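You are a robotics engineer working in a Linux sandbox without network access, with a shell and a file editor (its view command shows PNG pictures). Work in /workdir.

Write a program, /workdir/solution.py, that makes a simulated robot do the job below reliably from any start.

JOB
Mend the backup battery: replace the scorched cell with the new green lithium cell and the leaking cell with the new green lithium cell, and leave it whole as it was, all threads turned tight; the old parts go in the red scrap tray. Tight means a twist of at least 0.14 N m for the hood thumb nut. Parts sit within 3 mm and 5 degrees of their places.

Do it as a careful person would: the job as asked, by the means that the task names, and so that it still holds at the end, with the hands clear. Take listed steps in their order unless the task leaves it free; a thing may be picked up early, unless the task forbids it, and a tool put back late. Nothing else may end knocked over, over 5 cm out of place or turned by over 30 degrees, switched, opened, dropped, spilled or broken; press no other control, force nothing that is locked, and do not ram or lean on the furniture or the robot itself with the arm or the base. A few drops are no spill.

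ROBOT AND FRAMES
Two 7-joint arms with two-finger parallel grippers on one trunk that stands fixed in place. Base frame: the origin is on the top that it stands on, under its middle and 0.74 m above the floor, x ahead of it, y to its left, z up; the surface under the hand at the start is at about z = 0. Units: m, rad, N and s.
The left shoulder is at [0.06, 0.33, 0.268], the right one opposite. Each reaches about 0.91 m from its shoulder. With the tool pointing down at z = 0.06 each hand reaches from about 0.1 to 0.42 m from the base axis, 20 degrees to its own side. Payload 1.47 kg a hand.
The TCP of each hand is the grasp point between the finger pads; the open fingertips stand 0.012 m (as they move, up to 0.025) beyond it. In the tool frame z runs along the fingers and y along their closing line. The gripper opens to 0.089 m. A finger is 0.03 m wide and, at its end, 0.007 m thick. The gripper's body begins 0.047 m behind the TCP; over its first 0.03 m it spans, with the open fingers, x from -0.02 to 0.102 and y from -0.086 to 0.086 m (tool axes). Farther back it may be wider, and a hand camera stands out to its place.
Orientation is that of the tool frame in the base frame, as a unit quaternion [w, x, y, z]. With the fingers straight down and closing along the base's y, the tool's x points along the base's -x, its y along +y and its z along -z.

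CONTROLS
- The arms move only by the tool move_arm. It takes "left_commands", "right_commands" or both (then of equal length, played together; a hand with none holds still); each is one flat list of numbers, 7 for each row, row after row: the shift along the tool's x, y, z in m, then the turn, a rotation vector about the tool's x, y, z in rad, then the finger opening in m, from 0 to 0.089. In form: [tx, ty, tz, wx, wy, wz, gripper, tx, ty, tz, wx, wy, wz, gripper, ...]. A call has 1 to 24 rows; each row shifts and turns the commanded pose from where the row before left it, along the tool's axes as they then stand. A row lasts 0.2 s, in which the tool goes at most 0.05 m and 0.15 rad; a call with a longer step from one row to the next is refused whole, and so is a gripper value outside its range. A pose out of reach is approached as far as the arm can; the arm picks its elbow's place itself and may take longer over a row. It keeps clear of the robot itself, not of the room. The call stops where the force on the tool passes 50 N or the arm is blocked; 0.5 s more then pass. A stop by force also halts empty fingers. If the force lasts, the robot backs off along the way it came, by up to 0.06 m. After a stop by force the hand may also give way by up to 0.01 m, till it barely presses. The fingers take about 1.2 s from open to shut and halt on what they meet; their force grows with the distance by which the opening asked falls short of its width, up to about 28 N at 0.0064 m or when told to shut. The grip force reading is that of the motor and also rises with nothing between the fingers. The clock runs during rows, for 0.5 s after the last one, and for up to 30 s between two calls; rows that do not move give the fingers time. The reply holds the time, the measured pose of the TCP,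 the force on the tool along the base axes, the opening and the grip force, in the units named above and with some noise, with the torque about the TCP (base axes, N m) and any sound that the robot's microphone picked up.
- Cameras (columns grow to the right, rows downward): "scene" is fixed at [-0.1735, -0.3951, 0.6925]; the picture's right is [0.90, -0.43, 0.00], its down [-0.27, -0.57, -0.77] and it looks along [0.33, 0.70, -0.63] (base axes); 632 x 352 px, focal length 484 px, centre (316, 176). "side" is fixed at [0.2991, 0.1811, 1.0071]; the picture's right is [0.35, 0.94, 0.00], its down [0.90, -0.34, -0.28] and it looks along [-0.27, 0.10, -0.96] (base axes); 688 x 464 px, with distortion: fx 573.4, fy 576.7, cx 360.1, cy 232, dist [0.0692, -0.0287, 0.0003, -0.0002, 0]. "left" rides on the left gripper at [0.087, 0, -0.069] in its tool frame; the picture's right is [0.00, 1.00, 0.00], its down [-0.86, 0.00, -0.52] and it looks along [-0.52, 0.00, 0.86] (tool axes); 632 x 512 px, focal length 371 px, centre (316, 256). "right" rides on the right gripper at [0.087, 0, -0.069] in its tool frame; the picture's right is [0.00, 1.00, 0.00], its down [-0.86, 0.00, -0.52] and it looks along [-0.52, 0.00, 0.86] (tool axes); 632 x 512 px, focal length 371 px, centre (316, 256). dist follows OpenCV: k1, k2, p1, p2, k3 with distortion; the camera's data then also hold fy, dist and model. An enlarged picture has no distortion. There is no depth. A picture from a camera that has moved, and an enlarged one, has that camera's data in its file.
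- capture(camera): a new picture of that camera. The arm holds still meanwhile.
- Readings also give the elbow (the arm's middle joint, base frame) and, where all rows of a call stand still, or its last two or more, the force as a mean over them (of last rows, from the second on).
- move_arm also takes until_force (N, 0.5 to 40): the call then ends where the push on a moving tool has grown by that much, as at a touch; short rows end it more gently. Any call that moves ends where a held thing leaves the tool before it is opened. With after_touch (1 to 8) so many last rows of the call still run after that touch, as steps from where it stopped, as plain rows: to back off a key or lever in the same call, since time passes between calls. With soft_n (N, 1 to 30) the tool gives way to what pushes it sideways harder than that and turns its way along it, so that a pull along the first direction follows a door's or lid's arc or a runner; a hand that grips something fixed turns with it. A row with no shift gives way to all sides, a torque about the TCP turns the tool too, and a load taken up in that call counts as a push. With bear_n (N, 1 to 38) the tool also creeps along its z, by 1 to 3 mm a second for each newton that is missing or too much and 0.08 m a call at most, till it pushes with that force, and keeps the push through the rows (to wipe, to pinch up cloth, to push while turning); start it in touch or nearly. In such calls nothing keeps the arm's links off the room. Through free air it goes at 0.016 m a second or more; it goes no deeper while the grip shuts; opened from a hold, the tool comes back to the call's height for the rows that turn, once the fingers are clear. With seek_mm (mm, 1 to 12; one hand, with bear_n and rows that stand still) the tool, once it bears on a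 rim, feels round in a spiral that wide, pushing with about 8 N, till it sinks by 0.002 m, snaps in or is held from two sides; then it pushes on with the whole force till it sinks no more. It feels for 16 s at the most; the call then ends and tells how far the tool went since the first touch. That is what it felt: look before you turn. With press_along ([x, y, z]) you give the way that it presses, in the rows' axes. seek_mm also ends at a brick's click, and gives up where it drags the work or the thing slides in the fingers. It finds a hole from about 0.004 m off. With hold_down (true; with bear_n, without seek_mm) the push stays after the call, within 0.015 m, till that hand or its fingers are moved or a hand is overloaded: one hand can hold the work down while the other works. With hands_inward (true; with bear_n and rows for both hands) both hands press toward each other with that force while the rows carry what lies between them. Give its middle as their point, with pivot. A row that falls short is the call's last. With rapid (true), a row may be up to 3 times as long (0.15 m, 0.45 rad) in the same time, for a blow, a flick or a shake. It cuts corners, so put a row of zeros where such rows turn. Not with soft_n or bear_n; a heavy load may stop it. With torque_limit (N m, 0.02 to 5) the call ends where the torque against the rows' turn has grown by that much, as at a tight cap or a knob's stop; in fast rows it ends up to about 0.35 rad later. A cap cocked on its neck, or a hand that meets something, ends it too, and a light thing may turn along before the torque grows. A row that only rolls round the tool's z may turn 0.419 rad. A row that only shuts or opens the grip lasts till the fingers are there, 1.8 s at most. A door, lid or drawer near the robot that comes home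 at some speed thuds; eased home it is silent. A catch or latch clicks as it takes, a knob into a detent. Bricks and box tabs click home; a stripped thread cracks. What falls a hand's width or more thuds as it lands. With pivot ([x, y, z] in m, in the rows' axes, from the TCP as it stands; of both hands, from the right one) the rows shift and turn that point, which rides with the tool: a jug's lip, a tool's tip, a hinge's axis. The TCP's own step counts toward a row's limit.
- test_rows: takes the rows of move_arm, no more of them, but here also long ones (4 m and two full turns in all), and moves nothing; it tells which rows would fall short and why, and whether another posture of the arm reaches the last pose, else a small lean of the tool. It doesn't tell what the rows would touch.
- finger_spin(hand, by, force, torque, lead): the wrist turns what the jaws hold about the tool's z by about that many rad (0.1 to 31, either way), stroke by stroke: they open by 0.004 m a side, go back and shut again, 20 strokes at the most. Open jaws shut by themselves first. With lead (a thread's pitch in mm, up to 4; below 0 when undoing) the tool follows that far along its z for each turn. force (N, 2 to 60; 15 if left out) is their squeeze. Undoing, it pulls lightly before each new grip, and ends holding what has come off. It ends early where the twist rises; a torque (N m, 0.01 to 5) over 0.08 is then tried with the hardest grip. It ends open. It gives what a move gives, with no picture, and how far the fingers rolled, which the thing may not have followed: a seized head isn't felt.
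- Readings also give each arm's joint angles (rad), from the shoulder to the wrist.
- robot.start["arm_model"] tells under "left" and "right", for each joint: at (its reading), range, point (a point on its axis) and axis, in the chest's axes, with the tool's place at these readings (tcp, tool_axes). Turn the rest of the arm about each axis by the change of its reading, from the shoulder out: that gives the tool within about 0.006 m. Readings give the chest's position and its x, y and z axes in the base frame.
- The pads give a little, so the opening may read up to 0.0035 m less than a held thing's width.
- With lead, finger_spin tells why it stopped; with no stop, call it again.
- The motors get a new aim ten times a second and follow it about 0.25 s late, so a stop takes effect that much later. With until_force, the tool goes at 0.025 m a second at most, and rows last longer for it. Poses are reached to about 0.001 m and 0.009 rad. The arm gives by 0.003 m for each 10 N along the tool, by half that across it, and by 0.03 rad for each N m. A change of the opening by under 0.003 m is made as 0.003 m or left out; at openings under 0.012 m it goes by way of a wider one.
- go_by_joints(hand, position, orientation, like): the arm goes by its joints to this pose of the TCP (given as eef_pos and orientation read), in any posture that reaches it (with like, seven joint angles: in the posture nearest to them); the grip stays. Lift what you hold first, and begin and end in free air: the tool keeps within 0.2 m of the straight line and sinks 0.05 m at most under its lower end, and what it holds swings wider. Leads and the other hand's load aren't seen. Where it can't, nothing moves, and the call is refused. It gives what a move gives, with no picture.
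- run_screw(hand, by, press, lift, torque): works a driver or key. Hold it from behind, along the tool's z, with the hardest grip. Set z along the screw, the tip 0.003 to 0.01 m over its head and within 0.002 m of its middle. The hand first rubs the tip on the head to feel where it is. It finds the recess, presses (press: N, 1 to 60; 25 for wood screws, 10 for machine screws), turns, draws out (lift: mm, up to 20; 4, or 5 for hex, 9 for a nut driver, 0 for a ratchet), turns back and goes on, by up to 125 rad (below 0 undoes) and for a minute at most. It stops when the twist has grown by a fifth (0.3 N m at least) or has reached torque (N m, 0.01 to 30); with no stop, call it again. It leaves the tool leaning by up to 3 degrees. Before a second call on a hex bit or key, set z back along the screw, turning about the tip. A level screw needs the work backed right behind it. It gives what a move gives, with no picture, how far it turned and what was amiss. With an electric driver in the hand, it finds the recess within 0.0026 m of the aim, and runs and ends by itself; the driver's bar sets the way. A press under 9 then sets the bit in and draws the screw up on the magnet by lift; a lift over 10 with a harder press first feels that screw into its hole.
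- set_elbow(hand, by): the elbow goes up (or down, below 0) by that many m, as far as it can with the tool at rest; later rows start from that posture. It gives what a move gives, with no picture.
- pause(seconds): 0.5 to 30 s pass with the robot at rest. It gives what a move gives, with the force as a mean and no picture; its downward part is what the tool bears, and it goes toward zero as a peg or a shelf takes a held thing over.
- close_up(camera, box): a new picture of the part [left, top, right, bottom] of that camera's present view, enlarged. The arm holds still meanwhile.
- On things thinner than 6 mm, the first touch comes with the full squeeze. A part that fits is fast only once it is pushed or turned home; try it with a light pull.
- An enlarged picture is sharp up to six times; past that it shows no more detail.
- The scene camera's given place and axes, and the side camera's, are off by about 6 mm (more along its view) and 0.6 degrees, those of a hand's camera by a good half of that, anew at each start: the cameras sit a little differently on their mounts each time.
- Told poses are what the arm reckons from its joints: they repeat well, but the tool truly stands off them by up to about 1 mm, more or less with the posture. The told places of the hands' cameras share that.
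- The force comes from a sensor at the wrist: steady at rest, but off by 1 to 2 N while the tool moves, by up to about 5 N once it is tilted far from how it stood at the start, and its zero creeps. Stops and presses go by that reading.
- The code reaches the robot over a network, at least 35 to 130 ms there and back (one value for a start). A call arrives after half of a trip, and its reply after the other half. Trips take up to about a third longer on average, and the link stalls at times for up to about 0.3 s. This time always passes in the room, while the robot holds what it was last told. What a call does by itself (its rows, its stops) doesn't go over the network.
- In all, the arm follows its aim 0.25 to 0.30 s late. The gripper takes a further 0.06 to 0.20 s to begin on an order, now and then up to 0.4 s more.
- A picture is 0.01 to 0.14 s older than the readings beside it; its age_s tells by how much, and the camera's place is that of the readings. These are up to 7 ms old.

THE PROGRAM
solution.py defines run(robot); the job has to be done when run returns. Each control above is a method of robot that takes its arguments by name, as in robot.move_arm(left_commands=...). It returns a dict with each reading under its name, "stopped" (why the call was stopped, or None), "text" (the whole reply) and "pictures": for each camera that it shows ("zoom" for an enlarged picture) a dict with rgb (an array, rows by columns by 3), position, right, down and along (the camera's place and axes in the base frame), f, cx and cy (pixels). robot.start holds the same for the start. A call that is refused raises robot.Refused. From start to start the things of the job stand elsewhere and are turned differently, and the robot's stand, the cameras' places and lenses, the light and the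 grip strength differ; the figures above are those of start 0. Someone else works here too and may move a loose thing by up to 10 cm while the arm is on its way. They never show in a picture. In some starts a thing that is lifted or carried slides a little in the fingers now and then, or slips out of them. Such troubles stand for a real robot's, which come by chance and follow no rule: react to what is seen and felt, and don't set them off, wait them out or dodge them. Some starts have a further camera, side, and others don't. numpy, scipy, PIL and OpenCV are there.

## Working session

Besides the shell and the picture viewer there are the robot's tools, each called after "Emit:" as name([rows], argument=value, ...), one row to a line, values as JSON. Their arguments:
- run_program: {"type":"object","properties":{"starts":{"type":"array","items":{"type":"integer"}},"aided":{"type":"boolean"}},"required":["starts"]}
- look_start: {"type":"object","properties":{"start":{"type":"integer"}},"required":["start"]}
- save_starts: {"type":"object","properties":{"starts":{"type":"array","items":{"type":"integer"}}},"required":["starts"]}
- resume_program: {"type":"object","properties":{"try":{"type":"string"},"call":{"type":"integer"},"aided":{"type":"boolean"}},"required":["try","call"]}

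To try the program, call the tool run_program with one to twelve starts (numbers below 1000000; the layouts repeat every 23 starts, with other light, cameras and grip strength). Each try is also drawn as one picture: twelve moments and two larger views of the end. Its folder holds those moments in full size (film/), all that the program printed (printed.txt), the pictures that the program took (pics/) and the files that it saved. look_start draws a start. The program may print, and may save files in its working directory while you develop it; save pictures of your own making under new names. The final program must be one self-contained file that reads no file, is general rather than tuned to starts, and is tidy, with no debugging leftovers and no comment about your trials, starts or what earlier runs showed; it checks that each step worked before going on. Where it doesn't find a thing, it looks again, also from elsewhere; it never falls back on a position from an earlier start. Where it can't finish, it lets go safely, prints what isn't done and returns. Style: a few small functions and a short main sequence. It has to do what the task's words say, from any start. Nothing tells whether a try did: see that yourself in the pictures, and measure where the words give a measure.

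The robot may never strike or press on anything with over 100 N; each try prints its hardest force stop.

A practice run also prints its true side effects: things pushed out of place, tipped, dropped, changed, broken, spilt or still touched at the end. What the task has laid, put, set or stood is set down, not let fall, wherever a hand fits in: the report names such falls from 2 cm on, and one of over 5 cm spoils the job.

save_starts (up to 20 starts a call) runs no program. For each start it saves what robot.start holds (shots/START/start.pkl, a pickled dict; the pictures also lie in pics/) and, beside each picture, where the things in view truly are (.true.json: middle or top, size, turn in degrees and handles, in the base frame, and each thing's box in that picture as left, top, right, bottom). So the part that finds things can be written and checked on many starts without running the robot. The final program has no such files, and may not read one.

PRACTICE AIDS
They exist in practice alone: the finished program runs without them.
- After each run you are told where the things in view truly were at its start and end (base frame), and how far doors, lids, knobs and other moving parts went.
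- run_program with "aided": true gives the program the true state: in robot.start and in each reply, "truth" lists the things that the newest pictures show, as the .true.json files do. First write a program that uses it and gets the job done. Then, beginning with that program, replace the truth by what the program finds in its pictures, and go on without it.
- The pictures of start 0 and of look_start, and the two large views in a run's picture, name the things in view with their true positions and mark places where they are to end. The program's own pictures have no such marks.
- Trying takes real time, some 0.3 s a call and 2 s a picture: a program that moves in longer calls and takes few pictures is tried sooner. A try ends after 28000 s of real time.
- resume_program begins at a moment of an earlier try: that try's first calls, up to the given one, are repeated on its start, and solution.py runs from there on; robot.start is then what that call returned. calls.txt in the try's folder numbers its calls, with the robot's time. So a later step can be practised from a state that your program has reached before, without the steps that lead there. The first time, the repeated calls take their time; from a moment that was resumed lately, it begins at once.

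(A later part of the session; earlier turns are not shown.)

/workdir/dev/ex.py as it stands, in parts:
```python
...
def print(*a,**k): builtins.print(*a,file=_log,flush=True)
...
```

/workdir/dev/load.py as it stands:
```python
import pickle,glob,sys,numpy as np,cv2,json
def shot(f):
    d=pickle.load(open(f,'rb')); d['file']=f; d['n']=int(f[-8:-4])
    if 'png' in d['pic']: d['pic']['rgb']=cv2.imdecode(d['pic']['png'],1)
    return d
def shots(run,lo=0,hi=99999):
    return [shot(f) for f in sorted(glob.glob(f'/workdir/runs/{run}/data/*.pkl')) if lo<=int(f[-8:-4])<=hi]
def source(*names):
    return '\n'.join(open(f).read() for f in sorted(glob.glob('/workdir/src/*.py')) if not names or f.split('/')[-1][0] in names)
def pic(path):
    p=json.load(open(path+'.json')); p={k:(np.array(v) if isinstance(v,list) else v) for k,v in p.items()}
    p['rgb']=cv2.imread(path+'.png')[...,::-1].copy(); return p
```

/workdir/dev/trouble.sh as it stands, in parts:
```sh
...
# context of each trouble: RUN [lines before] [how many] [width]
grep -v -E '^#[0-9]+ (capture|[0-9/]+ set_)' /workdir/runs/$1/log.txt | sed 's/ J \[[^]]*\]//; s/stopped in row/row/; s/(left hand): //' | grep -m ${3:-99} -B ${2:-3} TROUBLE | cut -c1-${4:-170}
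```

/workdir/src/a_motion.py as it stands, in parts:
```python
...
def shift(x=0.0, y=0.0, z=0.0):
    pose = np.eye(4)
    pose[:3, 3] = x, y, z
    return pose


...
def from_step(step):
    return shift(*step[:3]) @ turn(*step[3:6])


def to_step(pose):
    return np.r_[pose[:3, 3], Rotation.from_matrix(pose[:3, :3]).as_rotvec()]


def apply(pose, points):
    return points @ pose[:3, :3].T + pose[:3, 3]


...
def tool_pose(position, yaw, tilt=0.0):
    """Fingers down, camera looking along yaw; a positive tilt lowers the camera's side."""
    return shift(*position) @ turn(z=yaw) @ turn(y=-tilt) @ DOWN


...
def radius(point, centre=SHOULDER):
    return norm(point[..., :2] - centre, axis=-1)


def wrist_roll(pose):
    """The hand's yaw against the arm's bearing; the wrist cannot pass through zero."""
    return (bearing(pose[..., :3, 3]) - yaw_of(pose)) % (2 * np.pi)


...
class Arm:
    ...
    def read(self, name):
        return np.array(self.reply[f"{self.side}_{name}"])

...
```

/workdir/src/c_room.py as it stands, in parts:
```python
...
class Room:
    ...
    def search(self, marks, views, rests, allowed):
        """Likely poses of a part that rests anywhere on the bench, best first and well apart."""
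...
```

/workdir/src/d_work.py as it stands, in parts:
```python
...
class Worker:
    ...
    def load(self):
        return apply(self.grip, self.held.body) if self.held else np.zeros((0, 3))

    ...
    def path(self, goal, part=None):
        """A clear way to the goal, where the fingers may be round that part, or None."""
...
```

```bash
cd /workdir && f(){ grep -v -E 'capture' | sed 's/stopped in row/row/; s/(left hand): //; s/left hand out of reach, approached as far as the arm can/OOR/; s/ F \[[^]]*\] Tz [^ ]*//; s/left hand would fall short: //' | cut -c1-${1:-200}; }; echo == 15; grep -m2 -B3 TROUBLE runs/028_start15/log.txt | f 190;  echo == 16; grep -m2 -B5 TROUBLE runs/028_start16/log.txt | f 190; echo == 17; grep -m4 -B4 TROUBLE runs/028_start17/log.txt | f 190; grep -A3 "between" runs/028_start9/log.txt | head -4 | cut -c1-120; grep -h "go_b" runs/028*/log.txt | f 150 | head -12
```

```text
== 15
#580 294/404 move l 1  p [0.2389, 0.4406, 0.0857] w 0.0341 J [-1.0, -1.6, -2.3, 3.1, -1.2, 1.4, -1.4] 
   (30 tests failed; last: row 1, 2, 3, 4, 5, 6, 7, 8, 9 (row 1: joint 2, 4 at its end (1 is at the shoulder); short by 0.088 m and 0.0 rad; another posture of)
#611 298/410 move l 1  p [0.239, 0.4406, 0.0857] w 0.0341 J [-1.0, -1.6, -2.3, 3.1, -1.2, 1.4, -1.4] 
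TROUBLE the new cell is out of reach 
--
#664 308/422 move l 1  p [0.2396, 0.4412, 0.1261] w 0.0888 J [-1.1, -1.8, -2.2, 3.2, -1.1, 1.5, -1.3] 
   (10 tests failed; last: row 1 (row 1: joint 2, 4 at its end (1 is at the shoulder); short by 0.171 m and 0.0 rad; another posture of the arm reaches the las)
#675 310/425 move l 19  p [0.2395, 0.4418, 0.1681] w 0.0888 J [-1.1, -2.0, -2.0, 3.2, -0.9, 1.6, -1.1]  OOR: row 2 (row 2: joint 2, 4 at its end (1 is at the shoulder); short by 0.042 m and 
TROUBLE the arm stopped: out of reach 
== 16
   between 0.649
#228 184/287 move l 1  p [0.2254, 0.4262, 0.0307] w 0.0176 J [-0.1, -0.1, -0.4, 2.8, -0.1, 0.9, 0.0] 
#229 185/288 move l 2 {'until_force': 12} p [0.2256, 0.4266, 0.0429] w 0.0176 J [-0.2, -0.2, -0.4, 2.8, -0.1, 0.9, 0.0] 
   grip new cell 0.638 0.638 [0.5449 0.2024 -0.5307]
TROUBLE there is no place for the new cell 
===== stand up early new cell 1 @230
#231 187/291 move l 1  p [0.2255, 0.4265, 0.0426] w 0.0176 J [-0.2, -0.2, -0.4, 2.8, -0.1, 0.9, 0.0] 
#232 189/292 move l 4 {'until_force': 12} p [0.2248, 0.4262, 0.0779] w 0.0176 J [-0.2, -0.3, -0.4, 2.8, -0.1, 1.1, 0.1] 
   grip new cell 0.613 0.613 [0.59 -0.02 -0.99]
TROUBLE there is no place for the new cell 
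== 17
confirm old cell 0.737 [-0.47 1.33 -2.00] [0.1311 -0.0132 0.0675] 90.000
===== mount new cell 0 @468
#469 640/600 move l 1  p [0.2312, -0.0138, 0.1514] w 0.0341 J [1.0, -0.2, 0.1, 2.5, 0.0, 0.9, -0.5] 
#470 641/601 move l 1  p [0.2312, -0.0138, 0.1514] w 0.0341 J [1.0, -0.2, 0.1, 2.5, 0.0, 0.9, -0.5] 
TROUBLE the new cell is out of reach 
--
#581 774/693 move l 1  p [0.2328, -0.0209, 0.0596] w 0.0348 J [2.1, -1.5, -2.1, 2.7, -3.1, 0.4, 1.1]  the left wrist leant on something, up to 5 N
#582 777/694 move l 5 {'until_force': 12} p [0.2321, -0.0208, 0.0996] w 0.0348 J [2.1, -1.5, -2.0, 2.8, -2.9, 0.4, 1.1]  the left wrist leant on something, up to 5 N
confirm new cell 0.262 [2.22 -1.88 0.50] [0.2373 -0.0462 0.0655] -80.922
TROUBLE the new cell is not where it should be 
--
#585 780/697 move l 5 {'until_force': 12} p [0.232, -0.0207, 0.1398] w 0.0507 J [2.1, -1.4, -1.8, 2.8, -2.7, 0.4, 1.1] 
#586 782/697 move l 1  p [0.232, -0.0207, 0.1397] w 0.0889 J [2.1, -1.4, -1.8, 2.8, -2.7, 0.4, 1.1] 
#588 787/700 move l 24  p [0.259, 0.3332, 0.3404] w 0.0889 J [-1.4, -1.1, 0.5, 2.3, -2.6, -1.5, 2.9] 
#589 789/701 move l 12  p [0.2548, 0.4422, 0.3392] w 0.0889 J [-2.2, -1.0, 0.7, 2.2, -2.5, -1.7, 3.1]  OOR: row 7 (row 7: joint 6, 7 at its end (1 is at the shoulder); short by 0.004 m and 0
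TROUBLE the arm stopped: out of reach 
===== mount new cell 3 @589
#590 790/701 move l 1  p [0.2548, 0.4418, 0.3392] w 0.0889 J [-2.2, -1.0, 0.7, 2.2, -2.5, -1.7, 3.1] 
#591 791/702 move l 4 {'until_force': 12} p [0.2539, 0.4424, 0.3412] w 0.0889 J [-2.2, -1.0, 0.7, 2.2, -2.5, -1.7, 3.1]  OOR: row 1 (row 1: joint 6, 7 at its end (1 is at the shoulder); shor
TROUBLE the arm stopped: out of reach 
   between 0.430
#87 126/189 move l 1  p [0.0894, 0.1696, 0.0989] F [3.4, 0.5, 1.4] Tz -0.22 w 0.0519 J [2.0, -1.5, -0.8, 3.2, -0.8, 1.5,
#88 127/191 move l 2 {'until_force': 12} p [0.0886, 0.17, 0.1112] F [0.3, -0.3, -9.2] Tz 0.0 w 0.0519 J [2.0, -1.5, -0.8
#89 capture
#84 117/182 go_b l 0 {'position': [0.0877, 0.1694, 0.2601]} p [0.088, 0.1694, 0.2601] w 0.0679 J [1.5, -1.2, -0.1, 2.8, -0.1, 1.6, -0.4] 
```

```bash
cd /workdir/dev && cat > ik.py <<'E'
from vis import *
M=pickle.load(open(glob.glob('/workdir/shots/*/start.pkl')[0],'rb'))['arm_model']['left']
J=M['joints']; AT=np.array([j['at'] for j in J]); RG=np.array([j['range'] for j in J]); PT=np.array([j['point'] for j in J])+(0,0,0.2682); AX=np.array([j['axis'] for j in J])
T0=shift(*(np.array(M['tcp'])+(0,0,0.2682))); T0[:3,:3]=np.array(M['tool_axes']).T
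def fk(q):
    T=np.eye(4); R=Rotation.from_rotvec(AX*(q-AT)[:,None]).as_matrix(); Jm=[]
    for i in range(7):
        Jm.append((T[:3,:3]@AX[i],apply(T,PT[i]))); A=np.eye(4); A[:3,:3]=R[i]; A[:3,3]=PT[i]-R[i]@PT[i]; T=T@A
    T=T@T0
    return T,np.array([np.r_[np.cross(a,T[:3,3]-p),a] for a,p in Jm]).T
def step(q,goal,lock=False,it=12):
    for _ in range(it):
        T,Jm=fk(q); e=np.r_[goal[:3,3]-T[:3,3],Rotation.from_matrix(goal[:3,:3]@T[:3,:3].T).as_rotvec()]
        if norm(e)<3e-4: return q,True
        if lock: Jm[:,2]=0
        for k in range(3):
            d=Jm.T@np.linalg.solve(Jm@Jm.T+1e-5*np.eye(6),e); hit=((q+d<RG[:,0])&(q-RG[:,0]<1e-3))|((q+d>RG[:,1])&(RG[:,1]-q<1e-3))
            if not hit.any(): break
            Jm[:,hit]=0
        q=(q+d/max(1,abs(d).max()/0.3)).clip(*RG.T)
    return q,norm(e)<3e-3
def track(q,poses,lock=False):
    here=fk(q)[0]
    for p in poses:
        w=to_step(inv(here)@p); n=int(max(norm(w[:3])/0.04,norm(w[3:])/0.15))+1
        for k in range(1,n+1):
            q,ok=step(q,here@from_step(w*k/n),lock)
            if not ok: return q,False
        here=p
    return q,True
E
cat > /tmp/k1.py <<'E'
import sys; sys.path.insert(0,'/workdir/dev')
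from ik import *
print(RG.round(2).tolist()); print(fk(np.array([-0.876, -0.737, 0.347, 2.52, 0.239, 1.333, 2.473]))[0].round(3)[:3,3], np.abs((PT[5]-T0[:3,3])@T0[:3,:3]).round(3))
for tilt,z in ((-55,0.018),(35,0.052)):
  for r in (0.22,0.28,0.34,0.42):
    out=[]
    for roll in (40,60,80,100,120,140,160,180):
        q,_=track(np.array([0,-0.6,0,2.3,0,1.4,0.]),[tool_pose((0.06+r,0.33,0.2),np.pi),tool_pose((0.06+r,0.33,0.2),-np.radians((roll+180)/2)),tool_pose((0.06+r,0.33,0.2),-np.radians(roll))],True)
        g=tool_pose((0.06+r,0.33,z),-np.radians(roll),np.radians(tilt))
        q,ok=track(q,[shift(z=0.2-z)@g,g]); w=radius(g[:3,3]-0.3*g[:3,2])
        out.append('%d:w%.2f%s[%.1f %.1f %.1f %.1f]'%(roll,w,' ' if ok else 'X',q[2],q[4],q[5],q[6]))
    print(tilt,r,' '.join(out))
E
python3 /tmp/k1.py
```

```text
Traceback (most recent call last):
  File "/tmp/k1.py", line 2, in <module>
    from ik import *
  File "/workdir/dev/ik.py", line 3, in <module>
    J=M['joints']; AT=np.array([j['at'] for j in J]); RG=np.array([j['range'] for j in J]); PT=np.array([j['point'] for j in J])+(0,0,0.2682); AX=np.array([j['axis'] for j in J])
      ~^^^^^^^^^^
KeyError: 'joints'
```

```bash
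cd /workdir/dev && python3 -c "
import pickle,glob
M=pickle.load(open(glob.glob('/workdir/shots/*/start.pkl')[0],'rb'))['arm_model']
print(M.keys()); print(str(M['left'])[:900])"
```

```text
dict_keys(['left', 'right'])
{'at': [-0.76568, -0.39043, 0.18989, 2.19196, 0.07365, 1.3343, 2.53439], 'range': [[-3.05433, 3.05433], [-2.02458, 2.05949], [-3.05433, 3.05433], [-0.05236, 3.15905], [-3.05433, 3.05433], [-1.65806, 3.10669], [-3.05433, 3.05433]], 'point': [[0.06, 0.33, 0.0], [0.06, 0.33, 0.0], [-0.0204, 0.2527, 0.271], [0.0208, 0.2786, 0.2906], [0.3125, 0.4742, 0.2855], [0.3125, 0.4742, 0.2855], [0.3749, 0.5175, 0.1885]], 'axis': [[0.0, 0.0, -1.0], [-0.693, 0.7209, 0.0], [0.2744, 0.2637, -0.9248], [-0.5546, 0.829, 0.0719], [-0.7985, -0.5546, 0.2343], [-0.5704, 0.8214, 0.0003], [0.0001, -0.0002, 1.0]], 'slides': [False, False, False, False, False, False, False], 'tcp': [0.3749, 0.5176, 0.0387], 'tool_axes': [[-1.0, 0.0002, 0.0001], [0.0002, 1.0, 0.0002], [-0.0001, 0.0002, -1.0]]}
```

```bash
cd /workdir/dev && sed -i "s/^J=M\['joints'\].*/AT=np.array(M['at']); RG=np.array(M['range']); PT=np.array(M['point'])+(0,0,0.2682); AX=np.array(M['axis'])/norm(M['axis'],axis=1)[:,None]/" ik.py && python3 /tmp/k1.py
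```

```text
sed: -e expression #1, char 130: unknown option to 's'
```

```bash
cd /workdir/dev && sed -i "s|^J=M\['joints'\].*|AT=np.array(M['at']); RG=np.array(M['range']); PT=np.array(M['point'])+(0,0,0.2682); AX=np.array(M['axis'])/norm(M['axis'],axis=1)[:,None]|" ik.py && python3 /tmp/k1.py
```

```text
[[-3.05, 3.05], [-2.02, 2.06], [-3.05, 3.05], [-0.05, 3.16], [-3.05, 3.05], [-1.66, 3.11], [-3.05, 3.05]]
[0.317 0.446 0.265] [0.062 0.043 0.247]
-55 0.22 40:w0.44 [0.1 -0.4 1.3 3.0] 60:w0.40 [0.3 -0.6 1.3 3.1] 80:w0.36 [0.5 -0.8 1.2 3.1] 100:w0.30 [2.0 -0.5 0.8 2.7] 120:w0.23 [1.9 -0.2 0.4 2.3] 140:w0.16X[-1.2 -1.6 3.0 2.7] 160:w0.08X[-0.4 -1.1 2.1 1.5] 180:w0.03X[-0.6 -0.9 1.6 0.7]
-55 0.28 40:w0.49 [0.3 -0.4 1.4 3.1] 60:w0.46 [0.4 -0.7 1.4 3.0] 80:w0.40 [0.6 -0.9 1.3 3.0] 100:w0.34 [0.9 -1.3 1.4 3.0] 120:w0.26 [1.9 -0.7 0.4 2.5] 140:w0.18 [0.1 -1.8 0.9 3.0] 160:w0.10X[-0.7 -1.5 1.5 1.4] 180:w0.03X[-1.0 -1.6 1.5 0.8]
-55 0.34 40:w0.55 [0.2 -0.4 1.5 3.0] 60:w0.51 [0.3 -0.7 1.4 2.9] 80:w0.45 [0.4 -0.9 1.3 2.9] 100:w0.38 [0.6 -1.2 1.3 2.9] 120:w0.30 [1.0 -1.6 1.4 2.9] 140:w0.22 [1.9 -0.6 -0.3 2.3] 160:w0.14 [2.1 -0.2 -1.0 2.0] 180:w0.09 [2.3 0.1 -1.7 1.2]
-55 0.42 40:w0.63 [0.1 -0.4 1.6 2.9] 60:w0.58 [0.1 -0.6 1.5 2.8] 80:w0.52 [0.2 -0.9 1.3 2.7] 100:w0.45 [0.3 -1.2 1.2 2.7] 120:w0.37 [0.4 -1.6 1.1 2.8] 140:w0.28 [0.8 -2.0 1.1 2.7] 160:w0.21 [2.1 -0.1 -0.9 1.5] 180:w0.17 [-0.0 -0.0 -1.4 0.0]
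35 0.22 40:w0.14X[0.9 1.5 2.4 1.1] 60:w0.20 [-0.1 1.0 0.7 0.8] 80:w0.25 [-0.9 0.3 0.7 0.9] 100:w0.30 [-0.7 0.5 0.9 0.6] 120:w0.34 [-0.5 0.4 1.0 0.4] 140:w0.37 [-0.3 0.3 1.1 0.2] 160:w0.39 [-0.1 0.1 1.1 0.1] 180:w0.39 [0.0 -0.0 1.1 -0.0]
35 0.28 40:w0.18 [-0.7 1.5 0.2 0.8] 60:w0.24 [-1.0 0.7 0.3 1.1] 80:w0.30 [-0.8 0.8 0.7 0.7] 100:w0.35 [-0.5 0.7 0.9 0.5] 120:w0.40 [-0.4 0.5 1.0 0.4] 140:w0.43 [-0.2 0.3 1.1 0.2] 160:w0.45 [-0.1 0.2 1.2 0.1] 180:w0.45 [0.0 -0.0 1.2 -0.0]
35 0.34 40:w0.24 [-1.4 0.9 -0.1 1.3] 60:w0.29 [-0.8 1.2 0.6 0.8] 80:w0.35 [-0.5 0.9 0.8 0.7] 100:w0.41 [-0.4 0.7 1.0 0.5] 120:w0.45 [-0.3 0.5 1.1 0.4] 140:w0.48 [-0.2 0.4 1.2 0.3] 160:w0.51 [-0.1 0.2 1.2 0.1] 180:w0.51 [0.0 -0.0 1.3 -0.0]
35 0.42 40:w0.31 [-0.5 1.6 0.5 0.9] 60:w0.37 [-0.3 1.2 0.7 0.8] 80:w0.43 [-0.2 1.0 0.9 0.7] 100:w0.48 [-0.2 0.7 1.0 0.6] 120:w0.53 [-0.1 0.5 1.2 0.5] 140:w0.56 [-0.1 0.3 1.3 0.3] 160:w0.58 [-0.0 0.2 1.4 0.2] 180:w0.59 [0.0 -0.0 1.4 -0.0]
```

```bash
cd /workdir/dev && sed -i 's/((-55,0.018),(35,0.052))/((-45,0.02),(-40,0.02),(45,0.064))/; s/(40,60,80,100,120,140,160,180)/(50,70,90,110,130,150)/' /tmp/k1.py && python3 /tmp/k1.py | tail -n 12; cat > /tmp/k2.py <<'E'
import re,glob,numpy as np,sys
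sys.path.insert(0,'/workdir/dev')
from ik import *
for f in sorted(glob.glob('/workdir/runs/02[4-9]*/log.txt')):
    L=open(f).read().split('\n')
    for i,l in enumerate(L):
        if l.startswith('   arrived'):
            m=re.search(r' l \d+ .*p \[([^]]*)\].* J \[([^]]*)\](.*)',L[i-1]); 
            if not m: continue
            q=np.array(eval('['+m[2]+']')); T=fk(q)[0]; T[:3,3]=eval('['+m[1]+']')
            tilt=np.degrees(np.arcsin(-T[2,0]))
            if abs(tilt)>20: print(f[14:-8],'r%.2f z%.3f tilt %.0f roll %.0f w%.2f'%(radius(T[:3,3]),T[2,3],tilt,np.degrees(wrist_roll(T)),radius(T[:3,3]-0.3*T[:3,2])),q[[2,4,5,6]],m[3][:50])
E
python3 /tmp/k2.py
```

```text
-45 0.22 50:w0.39 [0.4 -0.5 1.1 3.0] 70:w0.35 [0.6 -0.7 1.1 3.0] 90:w0.31 [1.1 -1.0 1.1 3.0] 110:w0.25 [1.6 -0.4 0.5 2.4] 130:w0.18 [-1.4 -1.7 1.3 2.8] 150:w0.11X[-0.6 -1.3 2.6 2.1]
-45 0.28 50:w0.45 [0.3 -0.5 1.2 3.0] 70:w0.41 [0.5 -0.8 1.1 2.9] 90:w0.35 [0.7 -1.0 1.1 2.9] 110:w0.29 [1.2 -1.4 1.1 2.9] 130:w0.22 [1.7 -0.5 -0.0 2.2] 150:w0.14X[-0.8 -1.5 1.5 1.8]
-45 0.34 50:w0.50 [0.2 -0.5 1.3 2.9] 70:w0.46 [0.3 -0.8 1.2 2.8] 90:w0.40 [0.5 -1.0 1.1 2.8] 110:w0.33 [0.7 -1.3 1.0 2.8] 130:w0.26 [1.7 -1.4 0.1 2.7] 150:w0.19 [1.9 -0.3 -0.6 1.6]
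-45 0.42 50:w0.58 [0.1 -0.5 1.4 2.8] 70:w0.53 [0.1 -0.7 1.2 2.7] 90:w0.47 [0.2 -1.0 1.1 2.6] 110:w0.40 [0.3 -1.3 0.9 2.6] 130:w0.33 [0.5 -1.7 0.8 2.6] 150:w0.26 [1.1 -2.2 0.9 2.5]
-40 0.22 50:w0.37 [0.4 -0.5 1.0 3.0] 70:w0.34 [0.6 -0.7 1.0 2.9] 90:w0.29 [1.1 -0.8 0.9 2.8] 110:w0.24 [1.4 -0.4 0.4 2.3] 130:w0.18X[-1.1 -1.5 1.9 2.4] 150:w0.11X[-0.6 -1.3 2.4 1.9]
-40 0.28 50:w0.43 [0.3 -0.5 1.1 2.9] 70:w0.39 [0.4 -0.7 1.0 2.9] 90:w0.34 [0.7 -1.0 0.9 2.8] 110:w0.28 [1.3 -1.3 0.9 2.8] 130:w0.21 [1.6 -0.6 -0.0 2.1] 150:w0.15X[-1.0 -1.7 1.4 1.8]
-40 0.34 50:w0.49 [0.2 -0.5 1.2 2.9] 70:w0.44 [0.3 -0.7 1.1 2.8] 90:w0.39 [0.4 -1.0 1.0 2.7] 110:w0.33 [0.7 -1.3 0.9 2.7] 130:w0.26 [1.8 -1.5 0.3 2.7] 150:w0.20 [1.9 -0.3 -0.6 1.5]
-40 0.42 50:w0.56 [0.1 -0.5 1.3 2.8] 70:w0.52 [0.1 -0.7 1.1 2.7] 90:w0.46 [0.2 -0.9 1.0 2.6] 110:w0.40 [0.3 -1.2 0.8 2.5] 130:w0.33 [0.4 -1.6 0.7 2.5] 150:w0.27 [0.9 -2.1 0.6 2.5]
45 0.22 50:w0.18 [1.1 1.6 1.6 0.5] 70:w0.25 [-1.2 0.3 0.7 1.0] 90:w0.31 [-1.0 0.5 1.0 0.6] 110:w0.35 [-0.7 0.5 1.2 0.3] 130:w0.39 [-0.4 0.4 1.2 0.2] 150:w0.42 [-0.3 0.3 1.3 0.1]
45 0.28 50:w0.22 [-1.3 0.5 0.2 1.2] 70:w0.29 [-1.1 0.8 0.7 0.7] 90:w0.35 [-0.7 0.8 1.1 0.5] 110:w0.41 [-0.5 0.7 1.2 0.3] 130:w0.45 [-0.3 0.5 1.3 0.2] 150:w0.48 [-0.2 0.3 1.4 0.1]
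45 0.34 50:w0.26 [-1.4 1.2 0.3 0.8] 70:w0.33 [-0.7 1.1 0.9 0.6] 90:w0.40 [-0.5 0.9 1.1 0.5] 110:w0.46 [-0.3 0.7 1.3 0.4] 130:w0.50 [-0.2 0.5 1.4 0.3] 150:w0.53 [-0.1 0.3 1.4 0.2]
45 0.42 50:w0.33 [-0.5 1.6 0.7 0.7] 70:w0.40 [-0.3 1.2 0.9 0.6] 90:w0.47 [-0.2 0.9 1.1 0.6] 110:w0.53 [-0.2 0.7 1.3 0.5] 130:w0.58 [-0.1 0.5 1.5 0.4] 150:w0.61 [-0.1 0.3 1.6 0.2]
024_start22 r0.21 z0.032 tilt 26 roll 179 w0.35 [-0.1 -0.   0.9 -0. ]  
024_start22 r0.21 z0.052 tilt -59 roll 229 w0.19 [-2.4 -1.4  1.4 -1.4]  
024_start22 r0.12 z0.031 tilt 27 roll 140 w0.24 [0.5 0.5 1.  0.1]  
024_start5 r0.24 z0.031 tilt 23 roll 68 w0.21 [0.1 1.  0.5 0.9]  
024_start5 r0.24 z0.054 tilt -63 roll 242 w0.27 [-0.2  1.1  1.2 -2.9]  
026_start2 r0.33 z0.031 tilt -30 roll 70 w0.41 [ 0.5 -0.7  0.9  2.7]  
026_start2 r0.34 z0.035 tilt -32 roll 92 w0.37 [ 0.5 -0.9  0.8  2.5]  
026_start6 r0.19 z0.029 tilt -60 roll 81 w0.35 [ 0.3 -0.7  1.2  3. ]  
026_start6 r0.25 z0.058 tilt 36 roll 243 w0.38 [-0.6 -0.5  1.  -0.4]  
026_start8 r0.13 z0.072 tilt 27 roll 250 w0.21 [ 0.5 -0.   1.1 -0.7]  
026_start8 r0.25 z0.073 tilt 29 roll 246 w0.34 [ 0.6 -0.3  0.9 -0.6]  
027_start7 r0.28 z0.029 tilt -55 roll 244 w0.28 [ 0.1  1.3  1.  -2.9]  
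027_start7 r0.26 z0.065 tilt 38 roll 67 w0.25 [0.3 1.1 0.9 0.7]  
028_start15 r0.26 z0.029 tilt -55 roll 249 w0.30 [-0.4  1.2  1.1 -2.9]  
028_start15 r0.27 z0.063 tilt 32 roll 248 w0.36 [ 0.3 -0.5  1.  -0.5]  
028_start15 r0.21 z0.031 tilt 24 roll 130 w0.30 [-0.2  0.3  0.8  0.4]  
028_start15 r0.21 z0.057 tilt -64 roll 227 w0.19 [-2.4 -1.3  1.3 -1.5]  
028_start16 r0.19 z0.031 tilt 27 roll 187 w0.33 [-0.4 -0.1  0.9  0. ]  
028_start17 r0.43 z0.032 tilt 31 roll 176 w0.59 [-0.7 -2.6 -1.5  2.8]  
028_start17 r0.39 z0.071 tilt -68 roll 198 w0.15 [-2.  -3.1  0.4  1.2]  
```

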